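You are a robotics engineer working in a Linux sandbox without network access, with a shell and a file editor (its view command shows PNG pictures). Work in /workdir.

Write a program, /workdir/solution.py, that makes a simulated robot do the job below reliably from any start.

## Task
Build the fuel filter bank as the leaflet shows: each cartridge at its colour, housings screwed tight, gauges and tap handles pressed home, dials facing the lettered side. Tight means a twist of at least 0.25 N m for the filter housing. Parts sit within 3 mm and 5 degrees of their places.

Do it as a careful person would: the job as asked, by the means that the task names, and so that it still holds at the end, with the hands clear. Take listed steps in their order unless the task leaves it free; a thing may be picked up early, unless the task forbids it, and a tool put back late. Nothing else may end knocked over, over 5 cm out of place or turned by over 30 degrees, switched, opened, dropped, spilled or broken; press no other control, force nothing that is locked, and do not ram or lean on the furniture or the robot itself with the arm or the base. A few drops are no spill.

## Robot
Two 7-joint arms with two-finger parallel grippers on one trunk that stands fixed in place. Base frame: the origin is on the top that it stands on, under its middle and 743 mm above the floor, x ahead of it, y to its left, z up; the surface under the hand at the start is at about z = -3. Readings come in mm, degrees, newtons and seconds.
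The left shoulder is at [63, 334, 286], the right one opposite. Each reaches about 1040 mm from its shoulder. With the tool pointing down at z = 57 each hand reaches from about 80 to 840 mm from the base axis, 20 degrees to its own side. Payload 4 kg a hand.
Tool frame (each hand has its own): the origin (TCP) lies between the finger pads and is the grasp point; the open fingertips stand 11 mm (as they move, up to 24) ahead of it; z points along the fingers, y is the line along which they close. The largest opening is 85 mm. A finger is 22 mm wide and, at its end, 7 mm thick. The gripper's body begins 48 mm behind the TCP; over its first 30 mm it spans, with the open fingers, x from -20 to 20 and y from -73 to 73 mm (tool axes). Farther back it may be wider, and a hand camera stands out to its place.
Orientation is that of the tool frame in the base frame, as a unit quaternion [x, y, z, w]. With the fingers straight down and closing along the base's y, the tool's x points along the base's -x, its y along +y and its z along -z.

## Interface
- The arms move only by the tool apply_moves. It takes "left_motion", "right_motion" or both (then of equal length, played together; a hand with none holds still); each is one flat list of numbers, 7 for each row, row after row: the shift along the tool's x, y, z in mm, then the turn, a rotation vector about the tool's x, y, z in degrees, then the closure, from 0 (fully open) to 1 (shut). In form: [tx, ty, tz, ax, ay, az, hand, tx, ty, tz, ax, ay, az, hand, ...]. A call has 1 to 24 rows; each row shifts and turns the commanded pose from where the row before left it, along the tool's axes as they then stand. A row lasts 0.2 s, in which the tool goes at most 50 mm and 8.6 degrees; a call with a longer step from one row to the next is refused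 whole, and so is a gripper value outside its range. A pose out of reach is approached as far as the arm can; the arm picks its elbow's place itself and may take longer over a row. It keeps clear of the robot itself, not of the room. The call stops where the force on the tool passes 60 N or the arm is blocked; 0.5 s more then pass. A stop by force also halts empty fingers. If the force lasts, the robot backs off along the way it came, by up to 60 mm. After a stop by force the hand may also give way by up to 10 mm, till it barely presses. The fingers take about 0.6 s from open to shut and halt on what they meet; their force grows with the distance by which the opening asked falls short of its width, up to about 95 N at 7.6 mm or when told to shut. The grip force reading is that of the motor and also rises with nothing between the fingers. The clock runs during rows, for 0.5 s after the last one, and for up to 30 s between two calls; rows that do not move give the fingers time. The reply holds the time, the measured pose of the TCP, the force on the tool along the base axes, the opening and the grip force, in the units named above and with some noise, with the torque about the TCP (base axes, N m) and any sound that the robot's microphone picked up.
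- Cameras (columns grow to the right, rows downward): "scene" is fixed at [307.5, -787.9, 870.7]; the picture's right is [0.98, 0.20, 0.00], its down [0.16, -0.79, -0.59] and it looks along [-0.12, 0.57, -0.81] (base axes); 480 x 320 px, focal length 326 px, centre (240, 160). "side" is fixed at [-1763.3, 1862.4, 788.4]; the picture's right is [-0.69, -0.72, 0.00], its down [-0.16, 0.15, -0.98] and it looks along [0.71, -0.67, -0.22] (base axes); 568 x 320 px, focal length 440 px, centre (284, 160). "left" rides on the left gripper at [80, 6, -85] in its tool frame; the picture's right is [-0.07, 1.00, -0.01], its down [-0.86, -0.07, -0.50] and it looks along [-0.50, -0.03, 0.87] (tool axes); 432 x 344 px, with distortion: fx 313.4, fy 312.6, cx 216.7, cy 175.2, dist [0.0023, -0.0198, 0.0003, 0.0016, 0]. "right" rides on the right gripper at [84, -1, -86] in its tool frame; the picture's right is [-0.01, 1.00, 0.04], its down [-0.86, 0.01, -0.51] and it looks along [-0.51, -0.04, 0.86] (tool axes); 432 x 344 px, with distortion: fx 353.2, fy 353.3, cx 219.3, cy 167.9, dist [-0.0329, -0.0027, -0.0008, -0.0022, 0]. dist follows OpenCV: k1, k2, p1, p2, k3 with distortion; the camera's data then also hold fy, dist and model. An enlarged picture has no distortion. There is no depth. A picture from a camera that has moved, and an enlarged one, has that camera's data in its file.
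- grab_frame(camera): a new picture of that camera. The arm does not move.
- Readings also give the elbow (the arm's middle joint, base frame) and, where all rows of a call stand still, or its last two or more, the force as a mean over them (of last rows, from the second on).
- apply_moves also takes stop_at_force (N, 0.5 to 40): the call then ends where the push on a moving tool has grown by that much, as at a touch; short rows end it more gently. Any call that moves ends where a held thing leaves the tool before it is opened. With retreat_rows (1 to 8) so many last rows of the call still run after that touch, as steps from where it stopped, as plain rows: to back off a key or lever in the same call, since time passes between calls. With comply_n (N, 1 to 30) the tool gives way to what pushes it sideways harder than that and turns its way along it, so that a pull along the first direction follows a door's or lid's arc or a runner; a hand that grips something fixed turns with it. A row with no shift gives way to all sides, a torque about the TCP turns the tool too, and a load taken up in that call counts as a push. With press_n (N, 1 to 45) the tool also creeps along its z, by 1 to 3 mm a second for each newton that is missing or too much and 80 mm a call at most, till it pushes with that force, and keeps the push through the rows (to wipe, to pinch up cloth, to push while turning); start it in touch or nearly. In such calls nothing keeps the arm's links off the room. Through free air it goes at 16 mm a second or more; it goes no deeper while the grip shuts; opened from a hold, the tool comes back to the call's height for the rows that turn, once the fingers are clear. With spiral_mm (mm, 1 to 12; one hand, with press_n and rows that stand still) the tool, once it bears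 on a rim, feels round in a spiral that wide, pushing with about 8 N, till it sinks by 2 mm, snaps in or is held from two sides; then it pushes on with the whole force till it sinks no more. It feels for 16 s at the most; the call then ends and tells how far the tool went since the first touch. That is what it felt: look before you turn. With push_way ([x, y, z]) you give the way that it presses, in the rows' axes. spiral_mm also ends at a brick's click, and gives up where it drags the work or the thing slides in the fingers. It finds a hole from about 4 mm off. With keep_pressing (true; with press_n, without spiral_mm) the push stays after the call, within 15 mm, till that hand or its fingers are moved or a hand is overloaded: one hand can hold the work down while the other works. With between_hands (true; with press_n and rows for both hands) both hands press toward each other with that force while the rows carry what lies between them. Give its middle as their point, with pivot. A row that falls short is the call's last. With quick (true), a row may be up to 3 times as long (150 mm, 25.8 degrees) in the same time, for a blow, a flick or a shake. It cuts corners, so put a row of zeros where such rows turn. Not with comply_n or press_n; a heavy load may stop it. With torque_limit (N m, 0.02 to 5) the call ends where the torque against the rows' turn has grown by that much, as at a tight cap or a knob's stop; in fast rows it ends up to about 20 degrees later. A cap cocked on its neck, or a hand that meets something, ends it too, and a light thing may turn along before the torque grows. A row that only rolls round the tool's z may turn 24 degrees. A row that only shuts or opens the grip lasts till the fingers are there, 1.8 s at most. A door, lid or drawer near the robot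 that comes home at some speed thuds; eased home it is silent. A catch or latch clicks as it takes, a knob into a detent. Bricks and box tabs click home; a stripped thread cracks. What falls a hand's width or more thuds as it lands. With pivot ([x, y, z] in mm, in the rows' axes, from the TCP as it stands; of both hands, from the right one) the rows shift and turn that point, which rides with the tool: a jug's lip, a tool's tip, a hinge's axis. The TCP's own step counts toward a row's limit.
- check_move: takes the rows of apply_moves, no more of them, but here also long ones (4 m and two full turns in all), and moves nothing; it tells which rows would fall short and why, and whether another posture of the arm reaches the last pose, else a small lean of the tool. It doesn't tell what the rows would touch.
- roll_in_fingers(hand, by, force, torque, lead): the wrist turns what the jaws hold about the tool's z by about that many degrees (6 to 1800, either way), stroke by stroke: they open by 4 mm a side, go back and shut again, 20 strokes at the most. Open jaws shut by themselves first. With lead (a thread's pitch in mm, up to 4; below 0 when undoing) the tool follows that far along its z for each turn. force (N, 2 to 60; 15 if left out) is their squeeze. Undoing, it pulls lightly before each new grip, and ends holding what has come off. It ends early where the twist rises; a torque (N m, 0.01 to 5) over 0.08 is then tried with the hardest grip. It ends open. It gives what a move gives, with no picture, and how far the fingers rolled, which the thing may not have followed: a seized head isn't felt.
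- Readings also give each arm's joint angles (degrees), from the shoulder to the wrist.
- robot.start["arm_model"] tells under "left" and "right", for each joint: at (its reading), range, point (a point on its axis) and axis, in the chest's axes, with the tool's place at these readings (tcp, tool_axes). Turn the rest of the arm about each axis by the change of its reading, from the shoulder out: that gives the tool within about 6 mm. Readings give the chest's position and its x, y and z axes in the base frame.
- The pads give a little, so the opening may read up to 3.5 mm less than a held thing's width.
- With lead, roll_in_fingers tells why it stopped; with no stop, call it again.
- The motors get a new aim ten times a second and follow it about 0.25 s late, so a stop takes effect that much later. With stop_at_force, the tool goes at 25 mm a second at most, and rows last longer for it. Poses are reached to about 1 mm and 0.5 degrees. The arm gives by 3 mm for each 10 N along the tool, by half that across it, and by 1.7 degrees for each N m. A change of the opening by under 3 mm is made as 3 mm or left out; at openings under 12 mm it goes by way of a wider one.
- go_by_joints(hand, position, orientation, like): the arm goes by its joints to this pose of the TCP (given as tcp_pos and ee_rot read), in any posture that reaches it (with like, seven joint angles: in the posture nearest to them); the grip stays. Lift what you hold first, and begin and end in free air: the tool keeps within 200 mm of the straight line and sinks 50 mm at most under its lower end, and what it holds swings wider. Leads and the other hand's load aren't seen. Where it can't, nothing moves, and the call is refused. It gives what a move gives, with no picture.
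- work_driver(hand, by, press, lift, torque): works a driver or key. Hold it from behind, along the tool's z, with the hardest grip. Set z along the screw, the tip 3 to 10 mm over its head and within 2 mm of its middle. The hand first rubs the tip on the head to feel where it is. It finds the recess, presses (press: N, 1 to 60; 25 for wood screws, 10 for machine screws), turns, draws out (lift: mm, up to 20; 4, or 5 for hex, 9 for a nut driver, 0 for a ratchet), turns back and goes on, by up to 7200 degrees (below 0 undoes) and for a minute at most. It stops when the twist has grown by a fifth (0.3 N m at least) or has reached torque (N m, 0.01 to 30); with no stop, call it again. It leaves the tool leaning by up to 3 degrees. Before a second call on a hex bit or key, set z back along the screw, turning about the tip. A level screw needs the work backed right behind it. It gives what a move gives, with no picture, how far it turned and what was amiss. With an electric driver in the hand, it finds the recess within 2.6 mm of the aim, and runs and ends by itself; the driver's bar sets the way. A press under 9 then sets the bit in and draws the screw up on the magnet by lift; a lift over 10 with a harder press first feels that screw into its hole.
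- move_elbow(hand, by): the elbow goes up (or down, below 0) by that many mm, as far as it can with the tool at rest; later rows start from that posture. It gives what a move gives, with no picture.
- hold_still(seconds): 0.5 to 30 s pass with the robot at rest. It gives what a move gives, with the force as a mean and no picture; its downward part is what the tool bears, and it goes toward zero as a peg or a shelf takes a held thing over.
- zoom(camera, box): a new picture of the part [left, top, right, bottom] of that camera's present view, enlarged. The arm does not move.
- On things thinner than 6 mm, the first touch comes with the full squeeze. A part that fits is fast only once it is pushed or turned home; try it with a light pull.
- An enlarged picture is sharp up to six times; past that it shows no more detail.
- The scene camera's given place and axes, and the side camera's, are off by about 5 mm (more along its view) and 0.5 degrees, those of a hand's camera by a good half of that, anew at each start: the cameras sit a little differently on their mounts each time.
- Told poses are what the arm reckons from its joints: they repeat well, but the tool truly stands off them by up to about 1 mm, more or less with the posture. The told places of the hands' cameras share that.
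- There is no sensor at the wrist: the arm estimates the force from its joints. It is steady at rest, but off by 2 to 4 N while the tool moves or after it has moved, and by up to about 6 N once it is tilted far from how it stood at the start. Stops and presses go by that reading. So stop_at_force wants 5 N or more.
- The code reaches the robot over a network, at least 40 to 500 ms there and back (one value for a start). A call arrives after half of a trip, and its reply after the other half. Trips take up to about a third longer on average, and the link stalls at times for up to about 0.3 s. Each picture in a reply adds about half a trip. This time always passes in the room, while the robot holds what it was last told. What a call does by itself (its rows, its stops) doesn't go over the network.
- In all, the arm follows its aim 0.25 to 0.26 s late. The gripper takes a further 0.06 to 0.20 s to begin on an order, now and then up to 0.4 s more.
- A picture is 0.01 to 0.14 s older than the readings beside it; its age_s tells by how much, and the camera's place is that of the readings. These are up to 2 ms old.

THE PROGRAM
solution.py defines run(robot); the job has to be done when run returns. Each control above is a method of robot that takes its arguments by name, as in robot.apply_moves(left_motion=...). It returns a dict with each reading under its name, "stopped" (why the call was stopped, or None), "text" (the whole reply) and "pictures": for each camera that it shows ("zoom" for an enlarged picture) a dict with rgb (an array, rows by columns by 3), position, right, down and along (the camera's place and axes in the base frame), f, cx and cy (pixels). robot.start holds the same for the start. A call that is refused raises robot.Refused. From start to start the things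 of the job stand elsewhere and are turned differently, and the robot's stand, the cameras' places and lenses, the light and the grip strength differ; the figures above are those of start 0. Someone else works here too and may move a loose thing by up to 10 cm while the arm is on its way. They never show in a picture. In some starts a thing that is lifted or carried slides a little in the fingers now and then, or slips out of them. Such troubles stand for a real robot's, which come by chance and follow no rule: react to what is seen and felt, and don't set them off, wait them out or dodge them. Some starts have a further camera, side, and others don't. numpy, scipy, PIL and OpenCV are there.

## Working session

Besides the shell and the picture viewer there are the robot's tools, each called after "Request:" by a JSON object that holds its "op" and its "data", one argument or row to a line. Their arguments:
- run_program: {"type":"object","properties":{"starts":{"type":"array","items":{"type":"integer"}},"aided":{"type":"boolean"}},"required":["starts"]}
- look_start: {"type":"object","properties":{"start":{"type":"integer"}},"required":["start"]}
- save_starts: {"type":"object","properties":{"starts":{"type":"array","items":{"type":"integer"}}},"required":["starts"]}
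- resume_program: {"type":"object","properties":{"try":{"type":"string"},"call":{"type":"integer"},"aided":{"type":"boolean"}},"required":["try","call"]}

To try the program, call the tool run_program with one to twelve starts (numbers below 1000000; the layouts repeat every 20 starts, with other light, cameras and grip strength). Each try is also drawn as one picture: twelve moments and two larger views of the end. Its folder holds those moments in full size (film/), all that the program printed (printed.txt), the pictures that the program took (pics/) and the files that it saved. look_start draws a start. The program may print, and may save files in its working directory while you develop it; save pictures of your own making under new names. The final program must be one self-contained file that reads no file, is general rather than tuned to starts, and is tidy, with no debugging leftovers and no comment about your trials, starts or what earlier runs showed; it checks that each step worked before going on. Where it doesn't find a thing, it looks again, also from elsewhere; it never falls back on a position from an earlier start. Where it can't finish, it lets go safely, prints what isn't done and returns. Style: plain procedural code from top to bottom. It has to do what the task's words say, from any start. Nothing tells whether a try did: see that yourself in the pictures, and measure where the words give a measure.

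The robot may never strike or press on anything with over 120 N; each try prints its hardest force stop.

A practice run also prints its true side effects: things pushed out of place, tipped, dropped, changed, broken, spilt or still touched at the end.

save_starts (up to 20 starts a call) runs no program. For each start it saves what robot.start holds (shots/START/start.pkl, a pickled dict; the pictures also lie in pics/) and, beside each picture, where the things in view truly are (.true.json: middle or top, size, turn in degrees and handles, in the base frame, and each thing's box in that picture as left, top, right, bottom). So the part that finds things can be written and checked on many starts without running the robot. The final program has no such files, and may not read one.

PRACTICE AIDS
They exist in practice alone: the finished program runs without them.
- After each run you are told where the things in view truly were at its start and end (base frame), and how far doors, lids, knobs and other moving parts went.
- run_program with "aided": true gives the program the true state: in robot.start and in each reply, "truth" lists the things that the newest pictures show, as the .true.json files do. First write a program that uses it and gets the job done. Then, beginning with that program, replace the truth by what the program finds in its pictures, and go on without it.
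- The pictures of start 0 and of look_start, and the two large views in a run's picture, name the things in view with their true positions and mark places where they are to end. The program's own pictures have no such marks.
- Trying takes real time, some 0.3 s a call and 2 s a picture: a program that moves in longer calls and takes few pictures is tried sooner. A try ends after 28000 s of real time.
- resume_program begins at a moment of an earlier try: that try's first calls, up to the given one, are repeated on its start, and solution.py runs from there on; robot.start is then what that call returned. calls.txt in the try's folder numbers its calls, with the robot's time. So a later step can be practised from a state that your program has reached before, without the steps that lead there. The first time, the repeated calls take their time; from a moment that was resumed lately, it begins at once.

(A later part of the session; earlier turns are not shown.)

View /workdir/runs/052_start31337/film.png

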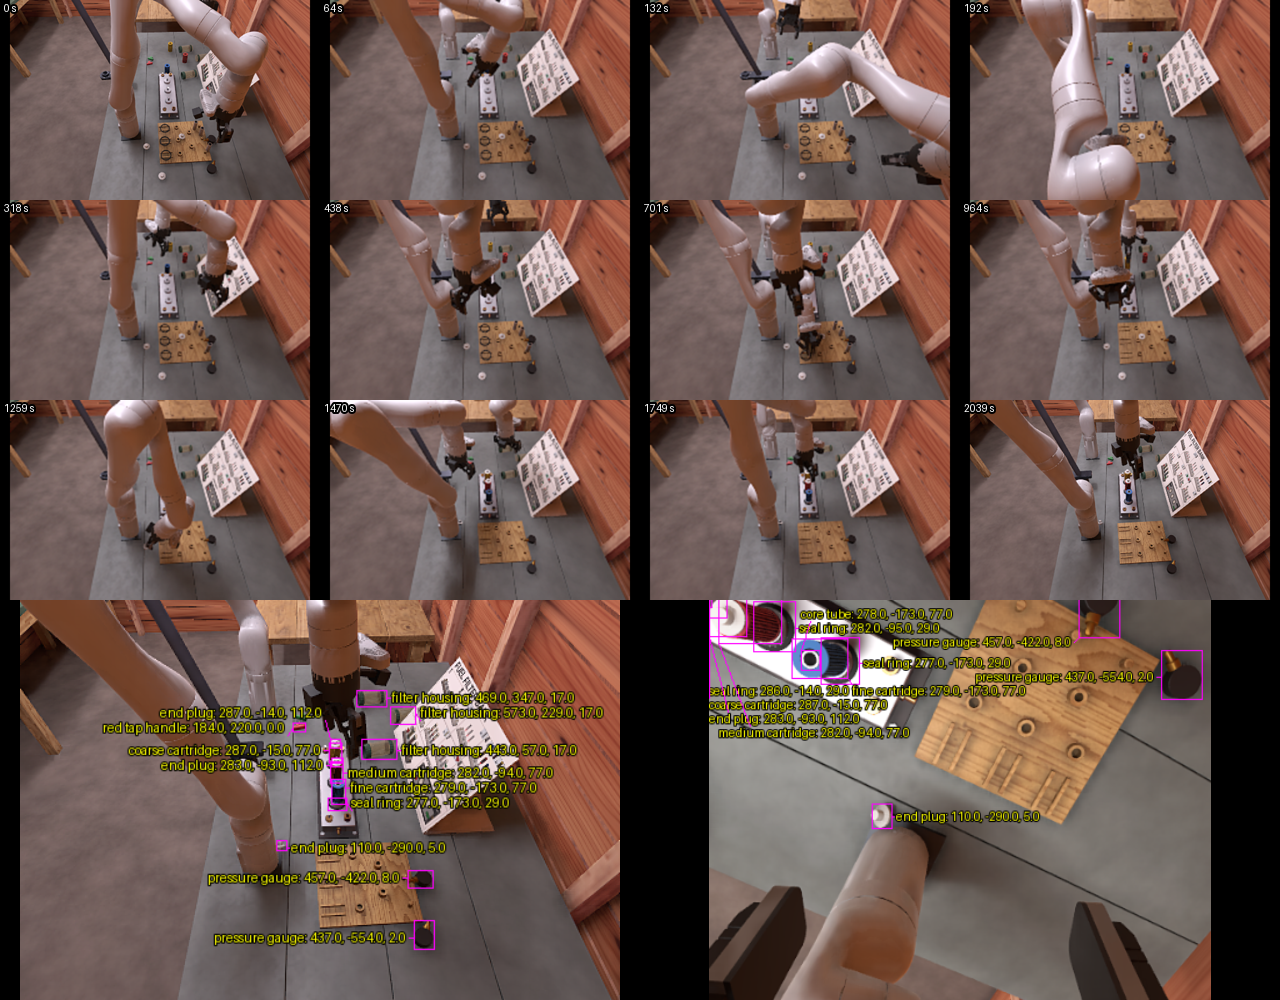

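```bash
cd /workdir && cat src/p4a_scan.py src/p4b_find.py
```

```text
# ---------------------------------------------------------------- searching pictures for shapes

# Ranges of log(red / green), log(blue / green) and log brightness, all measured against the bench's grey.
# The last one is the wall of a tube, which is also told by its rows of holes.
PAINTS = {
    "red": ((0.5, 3), (-0.75, 0.3), (-9, 9)),
    "yellow": ((0.0, 0.42), (-3, -0.55), (-9, 9)),
    "blue": ((-2, -0.08), (0.22, 3), (-9, 9)),
    "green": ((-3, -0.33), (-2, 0.1), (-9, 9)),
    "moss": ((-0.5, -0.06), (-0.35, 0.06), (-9, 9)),
    "amber": ((0.03, 0.4), (-0.5, -0.05), (-9, 9)),
    "brass": ((0.08, 0.9), (-3, -0.4), (-9, 9)),
    "tan": ((0.09, 0.9), (-3, -0.12), (-9, 9)),
    "white": ((-0.1, 0.2), (-0.22, 0.15), (0.08, 9)),
    "steel": ((-0.1, 0.25), (-0.25, 0.15), (-9, 9)),
    "dark": ((-0.15, 0.4), (-0.45, 0.25), (-9, -0.08)),
    "black": ((-0.3, 0.4), (-0.4, 0.3), (-9, -0.8)),
    "holes": ((-0.15, 0.4), (-0.45, 0.25), (-9, 9)),
}
DIRECTIONS = 8


def tint_of(view):
    red, green, blue = np.log(cv2.GaussianBlur(view["rgb"].astype(np.float32), (0, 0), 0.8) + 8).transpose(2, 0, 1)
    return np.dstack([red - green, blue - green, green])


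def learn_grey(views):
    """Takes the commonest colour in each camera's views as the bench's grey."""
    for hand in {view["hand"] for view in views}:
        tints = np.vstack([tint_of(view)[:200:5, ::5, :2].reshape(-1, 2) for view in views if view["hand"] == hand])
        grey = np.median(tints, axis=0)
        W["grey"][hand] = np.median(tints[norm(tints - grey) < 0.12], axis=0)


def prepare(view, screens=()):
    """Adds maps to a view: what the robot and the screens leave seen, where each paint is, and edges by direction."""
    hidden = np.pad(np.zeros(view["size"][::-1] - 2, np.uint8), 1, constant_values=1)
    for solid in screens_in(view, STAND + list(screens)):
        local = skin([solid])
        uv = pixels(view, local[local[:, 2] > 10])
        if len(uv) > 2:
            cv2.fillConvexPoly(hidden, cv2.convexHull(uv.astype(np.int32)), 1)
    view["seen"] = cv2.dilate(hidden, np.ones((7, 7))) == 0
    tint = tint_of(view) - np.r_[W["grey"][view["hand"]], 0]
    grey = view["seen"] & (norm(tint[..., :2]) < 0.08)
    tint[..., 2] -= np.median(tint[grey, 2] if grey.mean() > 0.05 else tint[..., 2])
    tint[(view["rgb"] > 240).all(-1), :2] = 0
    view["paints"] = np.array([((tint > low) & (tint < high)).all(-1)
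                               for low, high in map(np.transpose, PAINTS.values())])
    specks = cv2.cornerMinEigenVal(np.log(view["rgb"][..., 1].astype(np.float32) + 20), 5)
    view["paints"][-1] &= cv2.medianBlur(specks, 5) > 0.08 ** 2
    dx, dy = view["slopes"]
    edges = []
    for angle in np.arange(DIRECTIONS, dtype=np.float32) * np.float32(np.pi / DIRECTIONS):
        across, along = norm(dx * np.cos(angle) + dy * np.sin(angle)), norm(dx * np.sin(angle) - dy * np.cos(angle))
        strength = np.maximum(across - along, 0) ** 2
        edges.append((255 * strength / (strength + 16) * view["seen"]).astype(np.uint8))
    view["edges"] = [np.array([cv2.dilate(layer, np.ones((size, size))) for layer in edges]) for size in (1, 3, 5)]
    return view


def tally(view, maps, layers, points):
    """The mean of the maps' layers at those points of each set that are seen, and the share that is seen."""
    u, v = np.moveaxis(np.clip(project(view, points) + 0.5, 0, view["size"] - 1).astype(int), -1, 0)
    seen = view["seen"][v, u]
    return (maps[layers, v, u] * seen).sum(-1) / np.maximum(seen.sum(-1), 1), seen.mean(-1)


def paint_match(view, probes, pose, spots=np.zeros((1, 3))):
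    layers = [list(PAINTS).index(paint) for paint, _ in probes]
    return tally(view, view["paints"], layers, apply(pose, [point for _, point in probes]) + spots[:, None])


def edge_match(view, shape, pose, spots=np.zeros((1, 3)), slack=0, count=200):
    boundless = dict(view, centre=np.array([5000, 5000]), size=np.array([10000, 10000]))
    points, normals = outline(shape, inv(eye_of(view)) @ pose, boundless, [])
    if not len(points):
        return np.zeros(len(spots)), np.zeros(len(spots))
    chosen = np.linspace(0, len(points) - 1, min(count, len(points))).astype(int)
    layers = np.rint(heading(normals[chosen].T) * DIRECTIONS / 180).astype(int) % DIRECTIONS
    match, seen = tally(view, view["edges"][slack], layers, apply(pose, points[chosen]) + spots[:, None])
    return match / 255, seen


def spots_under(view, uv, heights):
    """Where the rays through these pixels come down to these heights."""
    eye = eye_of(view)
    rays = np.column_stack([(uv - view["centre"]) / view["f"], np.ones(len(uv))]) @ eye[:3, :3].T
    return eye[:3, 3] + rays * ((heights - eye[2, 3]) / np.minimum(rays[:, 2], -0.05))[:, None]


def scan(view, shape, probes, rests, spots):
    """Tries the shape in each resting pose at each spot. Returns the best (score, pose) of each cell and rest."""
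    found = []
    for rest in rests:
        paint, seen = paint_match(view, probes, rest, spots)
        good = (paint >= 0.6) & (seen >= 0.6)
        paint, near = paint[good], spots[good]
        cells = np.floor(near[:, :2] / 90) @ (1, 1000)
        for inside in (cells == number for number in np.unique(cells)):
            middle = near[inside].mean(0)
            edge, seen = edge_match(view, shape, shift(*middle) @ rest, near[inside] - middle, 1, 48)
            scores = edge * (1 + paint[inside]) / 2 * (seen >= 0.75)
            for _ in range(3):
                best = np.argmax(scores)
                if scores[best] > 0.3:
                    found.append((scores[best], shift(*near[inside][best]) @ rest))
                    scores[norm(near[inside] - near[inside][best]) < 15] = 0
    return found


def pooled(matches):
    """The mean of (match, share seen) pairs from several views, by what each has seen."""
    return sum(match * seen for match, seen in matches) / (0.1 + sum(seen for _, seen in matches))


def likeness(views, shape, probes, pose):
    """How well edges and colours agree with the shape at this pose, from 0 to 1, over the views that show it."""
    pairs = [(edge_match(view, shape, pose), paint_match(view, probes, pose)) for view in views]
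    return float(np.sum(pooled([(edge * paint, seen * probed) for (edge, seen), (paint, probed) in pairs])))


def grid(xs, ys, z):
    return np.array(list(itertools.product(xs, ys, [z])), float)


def floor_under(points):
    """The height of the bench, the tray or the bank under each point."""
    heights = np.full(np.shape(points)[:-1], W["bench"])
    for solid in W["bank_tops"] + W["tray"][:1]:
        over = distance(solid, points * (1, 1, 0) + solid["pose"][:3, 3] * UP) < 0
        heights = np.where(over, np.maximum(heights, solid["pose"][2, 3] + solid["half"][2]), heights)
    return heights


# ---------------------------------------------------------------- finding the bank, the tray and the leaflet

# Search widths of fits, in pixels.
FINE = (8, 5, 3, 2, 2)
WIDE = (16, 12) + FINE


def showing(views, shape, pose, share):
    return [view for view in views if edge_match(view, shape, pose)[1][0] > share]


def slide_to_fit(views, shape, pose, spread):
    """Fits the place, the heading and the scale of a thing that stands level."""
    def moved(values):
        return pose @ shift(*values[:3]) @ turn(z=values[3]) @ magnify(1 + values[4])

    terms = [(shape, view, lambda values, eye=inv(eye_of(view)): eye @ moved(values), screens_in(view, STAND))
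             for view in showing(views, shape, pose, 0.1)]
    return moved(fit(terms, spread, FINE)[0])


def find_fixture(name, views, plates, shape, probes, rests, spots, spread, least=0.25):
    """The pose and scale of a large thing: searched for by its paint and its plates, then fitted with its shape."""
    found = []
    for rest in rests:
        ahead = spots
        for probe in (probes[::3], probes):
            ahead = ahead[pooled([paint_match(view, probe, rest, ahead) for view in views]) > 0.4]
        if len(ahead):
            middle = np.median(ahead, axis=0)
            scores = pooled([edge_match(view, plates, shift(*middle) @ rest, ahead - middle, 2, 60) for view in views])
            scores *= 1 + pooled([paint_match(view, probes, rest, ahead) for view in views])
            found.append((scores.max(), shift(*ahead[np.argmax(scores)]) @ rest))
    poses = [slide_to_fit(views, shape, pose, spread) for _, pose in sorted(found, key=lambda item: -item[0])[:6]]
    scores = [likeness(views, shape, probes, pose) for pose in poses]
    log(name, np.round(scores, 2), [np.round(p[:2, 3]) for p in poses])
    require(max(scores, default=0) > least, f"the {name} is not seen")
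    pose = slide_to_fit(views, shape, poses[np.argmax(scores)], spread)
    scale = norm(pose[:3, 0])
    log(name, "scale", scale, pose[:3, 3], heading(pose[:3, 0]))
    return pose @ magnify(1 / scale), scale


def find_bank(views):
    probes = ([("tan", at[:3, 3] + (side, 0, 9)) for at in TAPS + SOCKETS for side in (-7, 7)]
              + [("dark", (x, y, -29.4)) for x in (-80, 80) for y in (-50, 50)]
              + [("steel", (x, 0, 0)) for x in (-110, 110)])
    rests = [turn(z=spin) @ magnify(scale) @ shift(z=BANK_HEIGHT)
             for spin in range(-117, -62, 3) for scale in np.arange(0.9, 1.24, 0.04)]
    spots = grid(range(140, 440, 5), range(-480, 481, 5), W["bench"])
    W["bank"], W["scale"] = find_fixture("bank", views, BANK_PLATES, BANK_EDGES, probes, rests, spots,
                                         (5, 5, 6, 2, 0.04))


def pad_term(view, error):
    """A term for fit() that lays the open pads on a view; error(parameters) is how the camera sits off its place."""
    mount = np.mean(W["mounts"][view["hand"]], axis=0)
    return pad_edges(), view, lambda values: inv(error(values)) @ mount, []


def calibrate_on_pads(views):
    """A first measure of how a camera sits, from its views of its own finger pads."""
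    terms, spread = [pad_term(view, six) for view in views], (3, 3, 4, 0.1, 0.1, 0.3)
    across, along = np.arange(-7.5, 8, 2.5), range(-12, 13, 3)
    tries = [fit(terms, spread, (16, 12, 8, 5, 3), (*offset, 0, 0, 0))
             for offset in itertools.product(across, across, along)]
    tries = [fit(terms, spread, FINE, values) for values, _ in sorted(tries, key=lambda t: -sum(t[1]))[:20]]
    values, _ = max(tries, key=lambda t: sum(t[1]))
    log("pads", np.round(values, 2), np.round(_, 2), sum(norm(t[0] - values) < 0.5 for t in tries))
    W["lens_error"][views[0]["hand"]] = six(values)


def calibrate(views, pad_views):
    """Fits the bank's pose and scale and how each camera sits, to views of the bank and of the finger pads."""
    bank = W["bank"] @ magnify(W["scale"])
    errors = {"left": lambda values: six(values[7:13]), "right": lambda values: six(values[13:19])}

    def bank_at(values):
        return bank @ six(values) @ magnify(1 + values[6])

    terms = [(BANK_EDGES, view, lambda values, v=view: inv(v["told"] @ errors[v["hand"]](values)) @ bank_at(values),
              screens_in(view, STAND)) for view in showing(views, BANK_EDGES, bank, 0.25)]
    terms += [pad_term(view, errors[view["hand"]]) for view in pad_views]
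    guess = np.concatenate([np.zeros(7)] + [np.r_[e[:3, 3], turn_of(e)] for e in map(W["lens_error"].get, HANDS)])
    spread = (5, 5, 8, 0.05, 0.05, 2, 0.04) + (3, 3, 4, 0.3, 0.3, 0.3) * 2
    values, shares = fit(terms, spread, (8, 8) + FINE, guess)
    note("calibrate", terms, values, shares)
    require(np.median(shares) > 0.55, "the bank is not clearly seen")
    W["lens_error"] = {hand: errors[hand](values) for hand in HANDS}
    W["scale"] = norm(bank_at(values)[:3, 0])
    W["bank"] = bank_at(values) @ magnify(1 / W["scale"])
    W["bench"] = W["bank"][2, 3] - BANK_HEIGHT * W["scale"]
    W["shapes"] = {kind: scaled(shape, W["scale"]) for kind, shape in SHAPES.items()}


def surroundings(right, left):
    """Walls for the arms to keep inside of: behind the bench and at its two ends."""
    return [block((840, 0, 500), (100, 1500, 900))] + [block((300, y, 500), (900, 100, 900))
                                                       for y in (right - 100, left + 100)]


def find_tray(views, near=np.zeros(2), within=1e4, least=0.25):
    wood = [("tan", (x, y, 0)) for x in (-90, 0, 90) for y in (-50, 60)]
    rests = [turn(z=spin) @ magnify(W["scale"]) @ shift(z=TRAY_HEIGHT) for spin in range(-135, -44, 3)]
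    spots = grid(range(110, 560, 4), W["bank"][1, 3] + np.arange(-640, 640, 4), W["bench"])
    spots = spots[norm(spots[:, :2] - near) < within]
    pose, size = find_fixture("tray", views, TRAY[:1], TRAY[:6], wood, rests, spots, (5, 5, 0.01, 2, 0.01), least)
    W["tray"] = placed(scaled(TRAY, size), pose)


def follow_tray(views):
    """Brings the place of the loose tray up to date, if these views show enough of it."""
    views = showing(views, W["tray"][:1], np.eye(4), 0.6)
    for within in (25, 150) if views else ():
        with contextlib.suppress(Setback):
            return find_tray(views, W["tray"][0]["pose"][:2, 3], within, 0.4)


def find_leaflet(views):
    """Finds the leaflet by its lower edge: a line on the bench behind which it gets brighter, dark seams aside."""
    lights = [cv2.morphologyEx(tint_of(view)[..., 2], cv2.MORPH_CLOSE, np.ones((7, 7)))[None] for view in views]
    xs, ys, lines = np.arange(-480, 481, 4), np.arange(-150, 151, 2), []
    for spin in np.arange(-110, -70, 0.5):
        rest = shift(520, W["bank"][1, 3], W["bench"]) @ turn(z=spin)
        spots = apply(rest, grid(xs, ys, 0)).reshape(len(xs), len(ys), 1, 3)
        maps = [tally(view, light, 0, spots) for view, light in zip(views, lights)]
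        rise = pooled([(np.clip(light[:, 2:] - light[:, :-2], 0, 0.3), seen[:, 2:] * seen[:, :-2])
                       for light, seen in maps])
        total = np.cumsum(rise * (spots[:, 1:-1, 0, 0] > 380) - 0.1, axis=0)
        for steps in range(95, 117):
            gain = total[steps:] - total[:-steps]
            first, row = np.unravel_index(np.argmax(gain), gain.shape)
            lines.append((gain.max(), 4 * steps, rest @ shift(xs[first] + 2 * steps + 2, ys[row + 1])))
    gain, length, pose = max(lines, key=lambda line: line[0])
    log("leaflet", round(gain, 1), length, pose[:3, 3], heading(pose[:3, 0]))
    require(gain > 2, "the leaflet is not seen")
    W["leaflet"] = placed(scaled(LEAFLET, length / LEAFLET_WIDTH), pose)


# ---------------------------------------------------------------- finding the parts

PART_LIST = {("ring", None): 3, ("tube", None): 3, ("cartridge", "yellow"): 1, ("cartridge", "red"): 1,
             ("cartridge", "blue"): 1, ("plug", None): 3, ("housing", None): 3, ("handle", "red"): 1,
             ("handle", "green"): 1, ("gauge", None): 2}

# The ways in which each kind can rest on a flat top: its turn about x and y, and the turn about the vertical
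# after which it looks the same again. The rare ones come of a fall.
USUAL_RESTS = {"ring": [(0, 0, 1)], "tube": [(0, 0, 1)], "cartridge": [(0, 0, 1)], "plug": [(0, 0, 1)],
               "housing": [(0, 0, 1), (90, 0, 360)], "handle": [(0, 0, 180), (180, 0, 180), (90, 0, 360)],
               "gauge": [(90, 0, 360)]}
RARE_RESTS = {"ring": [], "tube": [(90, 0, 180)], "cartridge": [(90, 0, 180)],
              "plug": [(180, 0, 1), (45, 0, 360), (131.5, 0, 360)], "housing": [(180, 0, 1)], "handle": [(0, 46, 360)],
              "gauge": [(-90, 0, 360), (0, 69, 360), (0, 0, 180)]}


def height_of(kind):
    return corners_of(W["shapes"][kind])[:, 2].max()


def middle_of(part):
    return apply(part["pose"], (0, 0, height_of(part["kind"]) / 2))


def sort_of(thing):
    return thing["kind"], thing["colour"]


def swapped(part):
    """The part's pose with its ends swapped."""
    return part["pose"] @ shift(z=height_of(part["kind"])) @ turn(x=180)


def resting_poses(kind, rare):
    """For each way of resting, the poses with the part's middle at the origin, and the height of that middle."""
    for x, y, period in USUAL_RESTS[kind] + RARE_RESTS[kind] * rare:
        pose = turn(x, y) @ shift(z=-height_of(kind) / 2)
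        step = 15 if kind in ("plug", "handle") else 7.5
        yield ([turn(z=spin) @ pose for spin in np.arange(0, period, step)],
               -corners_of(placed(W["shapes"][kind], pose))[:, 2].min())


def probes_of(kind, colour, pose):
    """Points of a part, and the paint that is seen in their direction."""
    def circle(paint, z, radius):
        return [(paint, apply(turn(z=spin), (radius, 0, z))) for spin in range(0, 360, 90)]

    def along_top(paint, heights):
        return [(paint, apply(shift(z=z) @ turn(z=spin), 23 * pose[2, :3])) for z in heights for spin in (-25, 25)]

    upright, face_up = abs(pose[2, 2]) > 0.9, pose[2, 1] < -0.7
    probes = {"ring": circle("dark", 2.5, 22.2),
              "tube": (circle("black", 65, 1.5) + circle("steel", 55, 7) if upright else
                       [("holes", (0, 0, z)) for z in range(12, 55, 6)]),
              "cartridge": circle(colour, 12, 11.5) + circle(colour, 60, 11.5),
              "plug": circle("white", 13, 11) + circle("white", 18, 2),
              "housing": (circle("amber", 98, 11) + circle("amber", 50, 20) + circle("moss", 82, 23.5) if upright else
                          along_top("amber", (20, 50, 95)) + along_top("moss", (3, 12, 82, 88))),
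              "handle": circle(colour, 6, 3) + [(colour, (x, 0, 19)) for x in (-17, -8, 8, 17)],
              "gauge": [("brass", (0, 0, z)) for z in (3, 7, 11, 15)] + circle("white" if face_up else "dark", 42, 7)}
    return [(paint, np.array(point) * W["scale"]) for paint, point in probes[kind]]


def beside(part):
    """The solids round a part that rise above its foot."""
    centre, foot = middle_of(part), corners_of(shape_of(part))[:, 2].min()
    return [solid for solid in obstacles(but=part)
            if distance(solid, centre) < 350 and corners_of([solid])[:, 2].max() > foot + 1.5]


def refine(part, views, spread, reaches, start=None):
    """The pose near the part's, or near start, that fits the views best, and how well it fits the worst of them."""
    start, centre = part["pose"] if start is None else start, middle_of(part)
    others = beside(part)
    terms = [(W["shapes"][part["kind"]], view,
              lambda values, eye=inv(eye_of(view)): eye @ nudge(start, values, centre),
              screens_in(view, others)) for view in views]
    values, shares = fit(terms, spread, reaches)
    return nudge(start, values, centre), min(shares, default=0)


def busy_pixels(view, paint, size):
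    """Pixels with this paint and with edges of most directions within size pixels of them."""
    window = np.ones((size // 2 | 1,) * 2)
    maps = [view["paints"][list(PAINTS).index(paint)] & view["seen"], *(view["edges"][0] > 153)]
    near = [cv2.dilate(layer[::2, ::2].astype(np.uint8), window) for layer in maps]
    return 2 * np.argwhere((near[0] > 0) & (sum(near[1:]) > 4) & view["seen"][::2, ::2])[:, ::-1]


def has_room(part):
    """Whether the part would not stick in the bench or in any other thing; a tube may stand on a peg of the tray."""
    axis = apply(part["pose"], np.linspace(0, height_of(part["kind"]), 9)[:, None] * UP)
    points = np.vstack([skin(shape_of(part)), axis])
    solids = [solid for solid in obstacles() if all(solid is not peg for peg in W["tray"][6:9])]
    return clearance(points, solids, 0.0) > -5 and corners_of(shape_of(part))[:, 2].min() > W["bench"] - 4


def candidates(kind, colour, views, rare=False, near=None, within=1e4):
    """Parts of this sort that the views may show, each with a score."""
    shape, found = W["shapes"][kind], []
    for view in views:
        size = int(1.2 * max(height_of(kind), 50) * view["f"] / eye_of(view)[2, 3])
        for rests, height in resting_poses(kind, rare):
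            probes = probes_of(kind, colour, rests[0])
            uv = busy_pixels(view, probes[0][0], size)
            floors = floor_under(spots_under(view, uv, W["bench"] + height + 5))
            if kind == "ring":
                floors += RAIL_HEIGHT * W["scale"] * (np.abs(floors - W["bench"] - TRAY_HEIGHT * W["scale"]) < 2)
            spots = spots_under(view, uv, floors + height)
            spots = spots[(np.abs(spots[:, :2] - (330, W["bank"][1, 3])) < (380, 730)).all(1)]
            spots = spots if near is None else spots[norm(spots - near) < within]
            found += scan(view, shape, probes, rests, spots)
    parts, tried = [], []
    for _, pose in sorted(found, key=lambda item: -item[0]):
        part = {"kind": kind, "colour": colour, "pose": pose, "done": False, "tried": []}
        rivals = [other for other in tried if norm(middle_of(other) - middle_of(part)) < 14]
        if len(rivals) > 3 or any(norm(turn_of(inv(other["pose"]) @ pose)) < 25 for other in rivals):
            continue
        tried.append(dict(part))
        if not has_room(part):
            continue
        seeing = [view for view in views if in_picture(view, project(view, middle_of(part)))]
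        seeing = showing(seeing, shape, pose, 0.6)
        options = [(refine(part, seeing, spread, (4, 3, 2, 2))[0], handicap)
                   for spread, handicap in (((3, 3, 0.3, 0.3, 0.3, 6), 0), ((3, 3, 5, 6, 6, 6), 0.04))]
        scores = [likeness(seeing, shape, probes_of(kind, colour, p), p) - handicap for p, handicap in options]
        parts.append(dict(part, pose=options[np.argmax(scores)][0], score=max(scores)))
        if len(parts) >= 2 + 6 * rare + 5 * PART_LIST[kind, colour]:
            break
    return parts
```

```bash
cd /workdir && cat src/p4c_survey.py src/p5_plan.py
```

```text
# ---------------------------------------------------------------- looking the bench over

# Till the bench has been looked over, the arms stay above all that may stand on it.
UNSEEN = [block((500, 0, 60), (400, 1000, 70)), block((750, 0, 130), (250, 1000, 140))]

# For each sweep over the bench: the rows that the cameras aim at, and from how far.
SWEEPS = [((490, 330, 170), 440), ((560, 410, 260, 120), 380), ((650, 450, 290, 40), 480)]

# Bearings from which a flat thing's two faces are seen, counted from the normal of one of them.
BOTH_SIDES = np.array([0, 180, 35, -35, 145, -145])

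# The way in which each label's log(red / green) and log(blue / green) differ from grey.
LABEL_HUES = {"yellow": (0.1, -1), "red": (1, 0.1), "blue": (-0.6, 0.8)}


def view_of(target, away, hands=None, points=None, margin=8.0, **angles):
    """A list with one view of the target, from the first free hand that gets there; empty if none does."""
    for hand in hands or (HANDS if target[1] >= 0 else HANDS[::-1]):
        if not W["held"][hand] and aim_camera(hand, np.array(target, float), away, **angles):
            return [look(hand, points, margin)]
    return []


def sweep(xs, ys, away):
    return [view for y in ys for x in xs for view in view_of((x, y, W["bench"]), away)]


def look_at_pads(hand):
    return [look(hand, apply(tool(hand), corners_of([pad])), 8) for pad in pad_edges()[::2]]


def survey_fixtures(views, xs, away):
    """Finds the bank and what stands round it, and measures the cameras. Adds the views that it takes to the list."""
    views += sweep(xs, (-260, 260, 0), away)
    learn_grey(views)
    find_bank([prepare(view) for view in views])
    middle = W["bank"][1, 3]
    W["fixtures"] = UNSEEN + surroundings(middle - 820, middle + 820)
    for side in (-1, 1):
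        end = side * middle + 520
        views += sweep(xs, side * np.linspace(260, end, 1 + max(0, int(np.ceil((end - 290) / 260))))[1:], away)
    pad_views = []
    for hand, spin in itertools.product(HANDS, (90, 270)):
        views += view_of(W["bank"][:3, 3], away - 90, [hand], spins=(spin - 30, spin, spin + 30))
        pad_views += look_at_pads(hand)
    for hand in HANDS:
        calibrate_on_pads([view for view in pad_views if view["hand"] == hand])
    learn_grey(views)
    calibrate([prepare(view) for view in views], pad_views)
    find_tray(views)
    find_leaflet(views)


def all_rests(handle):
    """The poses in which a handle could rest at its spot with its bar heading the same way; they look much alike."""
    foot = corners_of(shape_of(handle))[:, 2].min()
    spot = shift(*middle_of(handle)[:2], foot) @ turn(z=heading(handle["pose"][:3, 0]))
    return [spot @ shift(z=up) @ pose for poses, up in resting_poses("handle", rare=True) for pose in poses[::12]]


def confirm(part, views):
    """Corrects a loose part's pose by close views. Returns how well the last of them shows it, from 0 to 1."""
    upright = abs(part["pose"][2, 2]) > 0.995
    turning = not upright or part["kind"] in SEAT_TURNS
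    flat, leaning = (3, 3, 0.7, 0.3, 0.3, 4 if turning else 0.01), (4, 4, 3, 7, 7, 5)
    trials = [(part["pose"], flat, 0)]
    if part["kind"] in ("plug", "housing"):
        trials.append((swapped(part), flat, 0.03))
    if part["kind"] == "handle":
        trials += [(pose @ shift(off), flat, 0.03) for off in (0, 4, -4) for pose in all_rests(part)]
    if part["kind"] == "tube" and not upright:
        trials += [(part["pose"] @ shift(z=off), flat, 0.02) for off in (-6, 6)]
    if turning:
        trials += [(nudge(part["pose"], (0, 0, 0, 0, 0, spin), middle_of(part)), flat, 0.01) for spin in (-8, 8)]
    if not upright or part["kind"] in ("ring", "plug"):
        trials += [(nudge(part["pose"], (0, 0, abs(x + y) / 5, x, y, 0), middle_of(part)), leaning, 0.08)
                   for x, y in ((0, 0), (16, 0), (-16, 0), (0, 16), (0, -16))]
    trials += [(shift(x, y) @ part["pose"], flat, 0.12) for x in (-4, 4) for y in (-4, 4)]
    results = []
    for pose, spread, handicap in trials:
        if any(score > 0.92 - handicap for score, _ in results):
            continue
        for view in views:
            reach = int(np.clip(4 * view["f"] / norm(eye_of(view)[:3, 3] - middle_of(part)), 8, 20))
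            pose, share = refine(part, [view], spread, (reach, 12) + FINE, pose)
        results.append((share - handicap, pose))
    score, pose = max(results, key=lambda result: result[0])
    log("confirm", part["kind"], np.round(middle_of(part)), [round(r[0], 2) for r in results], np.round(middle_of(dict(part, pose=pose)) - middle_of(part), 1), np.round(turn_of(pose @ inv(part["pose"]))))
    note_part("confirm", part, views[-1], pose, score)
    if score > 0.5:
        part["pose"] = pose
    return score


def unhidden(part, view):
    """The share of a part's outline that nothing hides in this view."""
    shape, pose = W["shapes"][part["kind"]], inv(eye_of(view)) @ part["pose"]
    free, whole = (len(outline(shape, pose, view, screens)[0]) for screens in (screens_in(view, beside(part)), []))
    return free / max(whole, 1)


def inspect(part):
    """Takes a close look at a part, from a second side if need be. Tells whether it is there."""
    for bearings in ((90, 135, 45, 180), (270, 225, 315, 0)):
        views = view_of(middle_of(part), 320, points=corners_of(shape_of(part)), leans=(22, 12), bearings=bearings)
        if views and confirm(part, views) * min(1, unhidden(part, views[0]) / 0.8) > 0.55:
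            return True
    return False


def find_dial(gauge):
    """Looks at one face of a gauge, and turns its pose so that the printed face is the dial: the back is plain."""
    across, lying = heading(gauge["pose"][:3, 1]), abs(gauge["pose"][2, 1]) > 0.7
    for view in view_of(middle_of(gauge), 300, points=corners_of(shape_of(gauge)),
                        leans=(22, 12) if lying else (55, 40), bearings=across + BOTH_SIDES):
        if confirm(gauge, [view]) > 0.5:
            side = np.sign((inv(gauge["pose"]) @ eye_of(view))[1, 3])
            face = [(x, 9 * side, 41.7 + z) for x in range(-15, 16) for z in range(-15, 16) if np.hypot(x, z) < 15]
            uv = project(view, apply(gauge["pose"] @ magnify(W["scale"]), face))
            contrast = np.hypot(*(sample(slope, uv[None])[0, :, 1] for slope in view["slopes"]))
            log("dial", side, np.round(np.percentile(contrast, (50, 80, 90, 95)), 1))
            if (np.percentile(contrast, 90) > 8) != (side < 0):
                gauge["pose"] = gauge["pose"] @ turn(z=180)


def loose_parts(seat=None):
    """The parts that lie about; given a seat, those that would fit it."""
    return [part for part in W["parts"] if not part["done"] and all(part is not held for held in W["held"].values())
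            and (not seat or sort_of(part) == sort_of(seat))]


def forget(part):
    W["lost_at"].append(middle_of(part))
    W["parts"] = [other for other in W["parts"] if other is not part]


def vanished(views, but=None):
    """The loose parts that are not where they were, though these views would show them."""
    gone = []
    for part in loose_parts():
        shares = [refine(part, [view], (1.5, 1.5, 0.3, 0.3, 0.3, 2), (5, 3, 2))[1]
                  for view in showing(views, shape_of(part), np.eye(4), 0.9) if unhidden(part, view) > 0.75]
        if shares:
            log("still", part["kind"], np.round(middle_of(part)), np.round(shares, 2))
        if max(shares, default=1) < 0.45 and part is not but:
            gone.append(part)
    return gone


def missing_sorts():
    return [sort for sort, count in PART_LIST.items() if sum(sort_of(part) == sort for part in W["parts"]) < count]


def take_stock(views, rare, near=None, within=1e4):
    """Brings the list of parts up to date by these views. What is not plain in them is looked at closely."""
    views = [prepare(view, W["leaflet"]) for view in views]
    if rare:
        follow_tray(views)
    for part in vanished(views):
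        forget(part)
    found = [part for sort in missing_sorts() for part in candidates(*sort, views, rare, near, within)]
    doubts = 0
    for part in sorted(found, key=lambda candidate: -candidate["score"]):
        taken = any(norm(middle_of(other) - middle_of(part)) < 12 for other in W["parts"])
        if sort_of(part) not in missing_sorts() or taken or not has_room(part):
            continue
        log("candidate", sort_of(part), np.round(middle_of(part)), round(part["score"], 2))
        if part["score"] > 0.66 or part["score"] > 0.3 and doubts < 4 + 4 * rare and inspect(part) and has_room(part):
            W["parts"].append(part)
            if part["kind"] == "gauge":
                find_dial(part)
        else:
            doubts += 1


def search():
    """Looks for the parts that are missing: round the spot where one got lost, then all over the bench."""
    for x, y, _ in itertools.islice(W["lost_at"], 6):
        if missing_sorts():
            spot, views = np.array([x, y, W["bench"]]), []
            for spin in (90, 270):
                views += view_of(spot, 360, spins=range(spin - 60, spin + 61, 30))
            take_stock(views, True, spot, 260)
    for xs, away in SWEEPS[1:] + SWEEPS[:1]:
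        if missing_sorts():
            take_stock(sweep(xs, W["bank"][1, 3] + np.linspace(-560, 560, 6), away), rare=True)
    W["lost_at"] = []


def read_labels():
    """The colours of the labels under the three stations, from IN to OUT."""
    pose = W["bank"] @ magnify(W["scale"])
    patch = [(x, -43.5, z) for x in range(-27, 28, 3) for z in range(-24, -10, 3)]
    votes = dict.fromkeys(itertools.permutations(LABEL_HUES), 0.0)
    for lean, bearing in itertools.product((30, 18), (180, 140, 220)):
        for view in view_of(apply(pose, (0, -43.5, -17)), 380, points=corners_of(placed(BANK, pose)),
                            leans=(lean, 22), bearings=(bearing, bearing - 20, bearing + 20)):
            prepare(view, [solid for part in W["parts"] for solid in shape_of(part)])
            hues = np.moveaxis(tint_of(view)[..., :2] - W["grey"][view["hand"]], -1, 0)
            labels = [tally(view, hues, [[0], [1]], apply(pose @ station, patch)) for station in STATIONS]
            for order in votes:
                votes[order] += sum(seen * hue @ LABEL_HUES[colour] for (hue, seen), colour in zip(labels, order))
        second, first = sorted(votes, key=votes.get)[-2:]
        log("labels", first, votes[first] - votes[second])
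        if votes[first] > votes[second] + 0.6:
            return first
    raise Setback("the bank's labels cannot be read")


def survey():
    """Finds the bank, the tray, the leaflet and the parts, and reads the bank's labels."""
    for hand in HANDS:
        set_opening(hand, FULL_OPENING)
        calibrate_on_pads([look(hand)] + look_at_pads(hand))
    arms = corners_of([solid for hand in HANDS for solid in arm_shape(hand, joints(hand))])[:, 1]
    W["fixtures"] = UNSEEN + surroundings(min(-520, arms.min() - 45), max(520, arms.max() + 45))
    views = []
    for xs, away in SWEEPS:
        try:
            survey_fixtures(views, xs, away)
            break
        except Setback as trouble:
            print(f"Looking again: {trouble}.")
    else:
        raise Setback("the bank, the tray and the leaflet were not all found")
    bank, middle = placed(scaled(BANK, W["scale"]), W["bank"]), W["bank"][1, 3]
    W.update(bank_tops=bank[:2], fixtures=bank + W["leaflet"] + surroundings(middle - 820, middle + 820))
    take_stock(views, rare=False)
    search()
    W["labels"] = read_labels()
# ---------------------------------------------------------------- choosing how to hold a part

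# How each kind is held while it is fitted: the height of the grip on the part, the width there, and how far
# the fingertips reach below that height.
TOP_HOLDS = {"tube": (54.5, 17.0, 11), "cartridge": (55.5, 32.7, 10), "plug": (20.3, 14.0, 4.2),
             "housing": (85.0, 47.5, 11), "handle": (17.0, 15.0, 8), "gauge": (44.0, 17.8, 9)}

# The turns about its axis that make no difference to a fitted part.
SEAT_TURNS = {"handle": (0, 180), "gauge": (0,)}
ANY_TURN = tuple(range(0, 360, 15))

# Holds for handing a part over or moving it, the best first: height, width, how far the fingertips must pass the
# part's axis, turns about that axis, angles between the hand and that axis, and turns of the hold about the part's y.
ACROSS, FROM_ABOVE, FROM_BELOW = (90, 105, 75, 120, 60, 135), (0, 15, 30), (180, 165, 150)
ALONG_X, ALONG_Y, SQUARE, END_TO_END = (90, 270), (0, 180), (0,), (90,)
SIDE_HOLDS = {
    "ring": [],
    "tube": [(20, 17.0, 1.5, ANY_TURN, ACROSS, SQUARE), (32.7, 65.5, 3, ALONG_X, ACROSS, END_TO_END)],
    "cartridge": [(20, 32.7, 3, ANY_TURN, ACROSS, SQUARE), (32.7, 65.5, 5, ALONG_X, ACROSS, END_TO_END)],
    "plug": [(10, 30.6, 2, ANY_TURN, ACROSS, SQUARE), (5, 11.6, 1, ANY_TURN, FROM_BELOW, SQUARE)],
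    "housing": [(42, 47.0, 5, ANY_TURN, ACROSS, SQUARE), (22, 47.0, 5, ANY_TURN, ACROSS, SQUARE),
                (13, 47.5, 5, ANY_TURN, FROM_BELOW, SQUARE)],
    "handle": [(17, 42.4, -1, ALONG_X, ACROSS + FROM_BELOW + FROM_ABOVE, SQUARE), (1, 15.0, -2, ALONG_X, (90,), SQUARE),
               (12.5, 25.1, 2, ALONG_X, ACROSS, END_TO_END), (5, 15.0, 2, ALONG_Y, FROM_BELOW, SQUARE)],
    "gauge": [(41.7, 38.9, -3, ALONG_X, ACROSS, (0, 12, -12, 24, -24, 36, -36)),
              (10.5, 15.8, 1.5, ANY_TURN, (90,), SQUARE), (30.6, 61.1, 2, ALONG_X, ACROSS, END_TO_END)],
}

APPROACH, LIFT, WAITING = 60.0, 100.0, 35.0


def make_hold(point, width, spin, tilt, depth, slack):
    """A hold: the tool's pose in the part's frame, the width held, and the opening with which the hand comes."""
    width *= W["scale"]
    pose = turn(z=spin) @ shift(*point) @ turn(y=180 + tilt) @ shift(z=depth - tip_reach(width))
    return {"pose": pose, "width": width, "open": min(width + slack, FULL_OPENING), "tilt": tilt, "spin": spin}


def depth_for(drop, tilt):
    """How far leaning fingers go past a point when their rounded corners end so far below it."""
    return (drop - 4.6 - 6.3 * abs(np.sin(np.radians(tilt)))) / np.cos(np.radians(tilt)) + 4.6


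def on_corner(tilt, width):
    """The pose of a hand that has its fingertips at the origin; if it leans, their lower corners."""
    return turn(y=180 + tilt) @ shift(10.9 * np.sign(tilt), 0, -tip_reach(width))


def ring_holds(slack):
    """Pinches of a ring's wall by the corners of leaning fingers: a finger's whole width would wedge in the ring."""
    width, radius = 5 * W["scale"], 22 * W["scale"]
    return [{"pose": turn(z=spin) @ shift(1.5, side * radius, 0.4) @ on_corner(tilt, width), "width": width,
             "open": width + slack, "tilt": tilt, "spin": spin, "top": True}
            for tilt, spin, side in itertools.product((32, 40, 47), ANY_TURN, (-1, 1))]


def top_holds(kind, slack):
    """Holds with which a part can be fitted. Leaning fingers take a low part with their lower corners."""
    if kind == "ring":
        return ring_holds(slack)
    height, width, drop = TOP_HOLDS[kind]
    holds, spins = [], (0, 180) if kind in SEAT_TURNS else ANY_TURN
    for tilt, spin in itertools.product((0, 6, -6, 12, -12, 24, -24, 36, -36), spins):
        point = (-0.24 * tilt if drop < 5 else 0, 0, height * W["scale"])
        holds.append(dict(make_hold(point, width, spin, tilt, depth_for(drop * W["scale"], tilt), slack), top=True))
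    return holds


def side_holds(kind, slack, pose):
    """Side holds of a part that lies in this pose: as deep as the floor under it allows, and shallower."""
    lowest = corners_of(placed(W["shapes"][kind], pose))[:, 2].min()
    holds = []
    for rank, (height, width, least, spins, tilts, rolls) in enumerate(SIDE_HOLDS[kind]):
        for spin, tilt, side, rolled in itertools.product(spins, tilts, (1, -1), rolls):
            hold = make_hold((0, 0, 0), width, spin, side * tilt, 0, slack)
            grip = shift(z=height * W["scale"]) @ turn(y=rolled) @ hold["pose"]
            if slant(pose @ grip) < 50:
                grip = grip @ shift(5 * (pose @ grip)[2, 0])
                tips = min(apply(pose @ grip, hand_skin(round(hold[gap])))[:, 2].min() for gap in ("width", "open"))
                deepest = min((tips - lowest - 2.2) / -(pose @ grip)[2, 2], 5 if tilt > 140 and kind == "plug" else 13)
                holds += [dict(hold, pose=grip @ shift(z=depth), top=False, rank=rank + abs(rolled) / 30 + step)
                          for step, depth in enumerate(np.arange(deepest, least, -3))]
    return holds


def pushing_holds(kind, width):
    """Ways to set the fingertips on a part's top; leaning fingers do it with their lower corners."""
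    return [{"pose": shift(2 * np.sign(tilt), 0, height_of(kind)) @ on_corner(tilt, width), "width": width,
             "open": width, "tilt": tilt, "turns": (0, 180) if kind in SEAT_TURNS else ANY_TURN}
            for tilt in (0, 6, -6, 12, -12, 18, -18)]


def hand_clearance(pose, hold, solids, limit=9.0):
    """The room round a hand that comes to this pose, shuts on the hold and rises."""
    wide, shut = hand_skin(round(hold["open"])), hand_skin(round(hold["width"]))
    for points in ([apply(pose, shut)] + [apply(pose @ shift(z=-back), wide) for back in (0, 20, 40, APPROACH)]
                   + [apply(shift(z=up) @ pose, shut) for up in (30, 65, LIFT)]):
        limit = clearance(points, solids, limit)
        if limit < 0:
            break
    return limit


def seat_plan(hand, part, hold):
    """The cheapest way for this hand to fit the part with this hold, or None."""
    kind, seat = part["kind"], part["seat"]
    solids = obstacles(but=part)
    points = hand_skin(round(min(hold["open"], hold["width"] + 12)))
    options = []
    for spin in hold.get("turns") or SEAT_TURNS.get(kind, ANY_TURN):
        pose = shift(z=seat["let_go"]) @ seat["pose"] @ turn(z=spin) @ hold["pose"]
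        outward = pose[:3, 3] - WRIST_TO_TCP * pose[:3, 2] - SHOULDERS[hand]
        twist = abs((heading(pose[:3, 0]) - heading(outward) + 180) % 360 - 180)
        along_bank = abs(pose[:3, 0] @ W["bank"][:3, 0]) if kind not in SEAT_TURNS else 0
        unwanted = abs((spin - hold.get("best_turn", spin) + 90) % 180 - 90)
        options.append((0.1 * twist + 25 * along_bank + 3 * unwanted + 0.2 * max(0, 300 - norm(outward)), spin, pose))
    for cost, spin, pose in sorted(options, key=lambda option: option[0]):
        if clearance(apply(shift(z=4) @ pose, points), solids, 2) < 1.5:
            continue
        angles = posture_for(hand, [shift(z=seat["mouths"][0] + WAITING) @ pose, pose])
        if angles is not None:
            return {"cost": cost + 2.5 * abs(hold["tilt"]), "goal": seat["pose"] @ turn(z=spin), "angles": angles}
    return None


def meeting_places(giver, part, hold, taken):
    """Poses of the part at which the hands could meet, each from its own side; low over free bench comes first."""
    ways = {giver: hold["pose"][:3, 2], OTHER[giver]: taken["pose"][:3, 2]}
    sideways = ways["right"] - ways["left"]
    downward = ways["right"] + ways["left"] - 0.01 * hold["pose"][:3, 0]
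    centred = inv(frame(taken["pose"][:3, 3], sideways, downward))
    solids, places = obstacles(but=part), []
    for x, y in itertools.product((250, 330, 410), (0, -90, 90)):
        crowding = 80 - clearance(np.array([[x, y, W["bench"] + 30]]), solids, 80)
        for z, spin, lean in itertools.product((130, 200, 280), (0, -25, 25), (0, 30)):
            pose = shift(x, y, z) @ turn(z=spin) @ turn(y=-lean) @ frame((0, 0, 0), (0, 1, 0), -UP) @ centred
            places.append((crowding + 0.4 * z + abs(spin) + lean + 0.1 * abs(y) + 0.1 * abs(x - 380), pose))
    return [pose for _, pose in sorted(places, key=lambda place: place[0])]


def handover_plan(giver, part, hold):
    """How the other hand can take the part by its top from this hold and fit it, or None."""
    taker, solids = OTHER[giver], obstacles(but=part)
    giving = placed(hand_shape(hold["width"]), hold["pose"])
    options = []
    for taken in top_holds(part["kind"], 16):
        if abs(taken["tilt"]) <= 12 and taken["spin"] % 30 == hold["spin"] % 30 or part["kind"] in SEAT_TURNS:
            points = apply(taken["pose"], hand_skin(round(taken["open"])))
            gap = clearance(points, giving, 15)
            facing = taken["pose"][:3, 0] @ hold["pose"][:3, 2]
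            if gap > 3:
                options.append((2.5 * abs(taken["tilt"]) - 3 * gap + 10 * abs(facing), taken))
    for cost, taken in sorted(options, key=lambda option: option[0])[:10]:
        fitting = seat_plan(taker, part, taken)
        if not fitting:
            continue
        for place in meeting_places(giver, part, hold, taken)[:60]:
            ways = {giver: [place @ hold["pose"] @ shift(z=-back) for back in (0, APPROACH)],
                    taker: [place @ taken["pose"] @ shift(z=-back) for back in (APPROACH, 0)]}
            points = np.vstack([apply(pose, hand_skin(60)) for poses in ways.values() for pose in poses])
            if clearance(points, solids, 30) < 30 or points[:, 2].min() < W["bench"] + 40:
                continue
            angles = {hand: posture_for(hand, poses) for hand, poses in ways.items()}
            if all(a is not None for a in angles.values()):
                return {"cost": 130 + cost + fitting["cost"], "hold": taken, "angles": angles}
    return None


def equal_poses(part):
    """The part's pose, and that with its ends swapped where they are alike; x lies level where any turn will do."""
    poses = [part["pose"]]
    if part["kind"] in ("ring", "tube", "cartridge"):
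        poses.append(swapped(part))
    if part["kind"] not in SEAT_TURNS:
        poses = [frame(p[:3, 3], p[:3, 2], np.cross(UP, p[:3, 2]) + (1e-4, 0, 0)) for p in poses]
    return poses


def pick_plan(part):
    """The cheapest hand and hold with which the part can be picked up and brought to its seat, or None."""
    kind, solids, options = part["kind"], obstacles(but=part), []
    around, foot = beside(part), corners_of(shape_of(part))[:, 2].min()
    for pose, slack in itertools.product(equal_poses(part), (8,) if kind == "ring" else (16, 7)):
        for hold in top_holds(kind, slack) + side_holds(kind, slack, pose):
            lean = slant(pose @ hold["pose"])
            cost = lean + (16 - slack) + (0 if hold["top"] else 20 * hold["rank"])
            if lean < 50:
                options.append((cost + (2.5 * abs(hold["tilt"]) if hold["top"] else 85), cost, pose, hold))
    best, onward = None, {}
    for least, cost, pose, hold in sorted(options, key=lambda option: option[0]):
        if best and least > best["cost"] - 10:
            break
        at = pose @ hold["pose"]
        gap = hand_clearance(at, hold, around)
        squeeze = 5 * (9 - gap) + 15 * sum(norm(turn_of(inv(at) @ tried)) < 20 for tried in part["tried"])
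        if gap < 1 or best and least + squeeze > best["cost"] - 10:
            continue
        points = apply(at, hand_skin(round(hold["width"])))
        if points[:, 2].min() < min(W["bench"], foot) or clearance(points, solids, 1) < 0:
            continue
        for hand in HANDS:
            angles = posture_for(hand, [at @ shift(z=-APPROACH), at, shift(z=LIFT) @ at])
            if angles is None:
                continue
            total = least + squeeze
            if part["seat"]:
                key = (hand, *inv(hold["pose"])[:3, 1 if kind in SEAT_TURNS else 2:].round(2).flat)
                if key not in onward:
                    onward[key] = (seat_plan if hold["top"] else handover_plan)(hand, part, hold)
                if not onward[key]:
                    continue
                following = onward[key]["angles"] if hold["top"] else onward[key]["angles"][hand]
                total = cost + squeeze + onward[key]["cost"] + 0.08 * np.abs(angles - following).max()
            if not best or total < best["cost"]:
                best = {"cost": total, "part": part, "hand": hand, "hold": hold, "pose": pose, "angles": angles}
    return best
```

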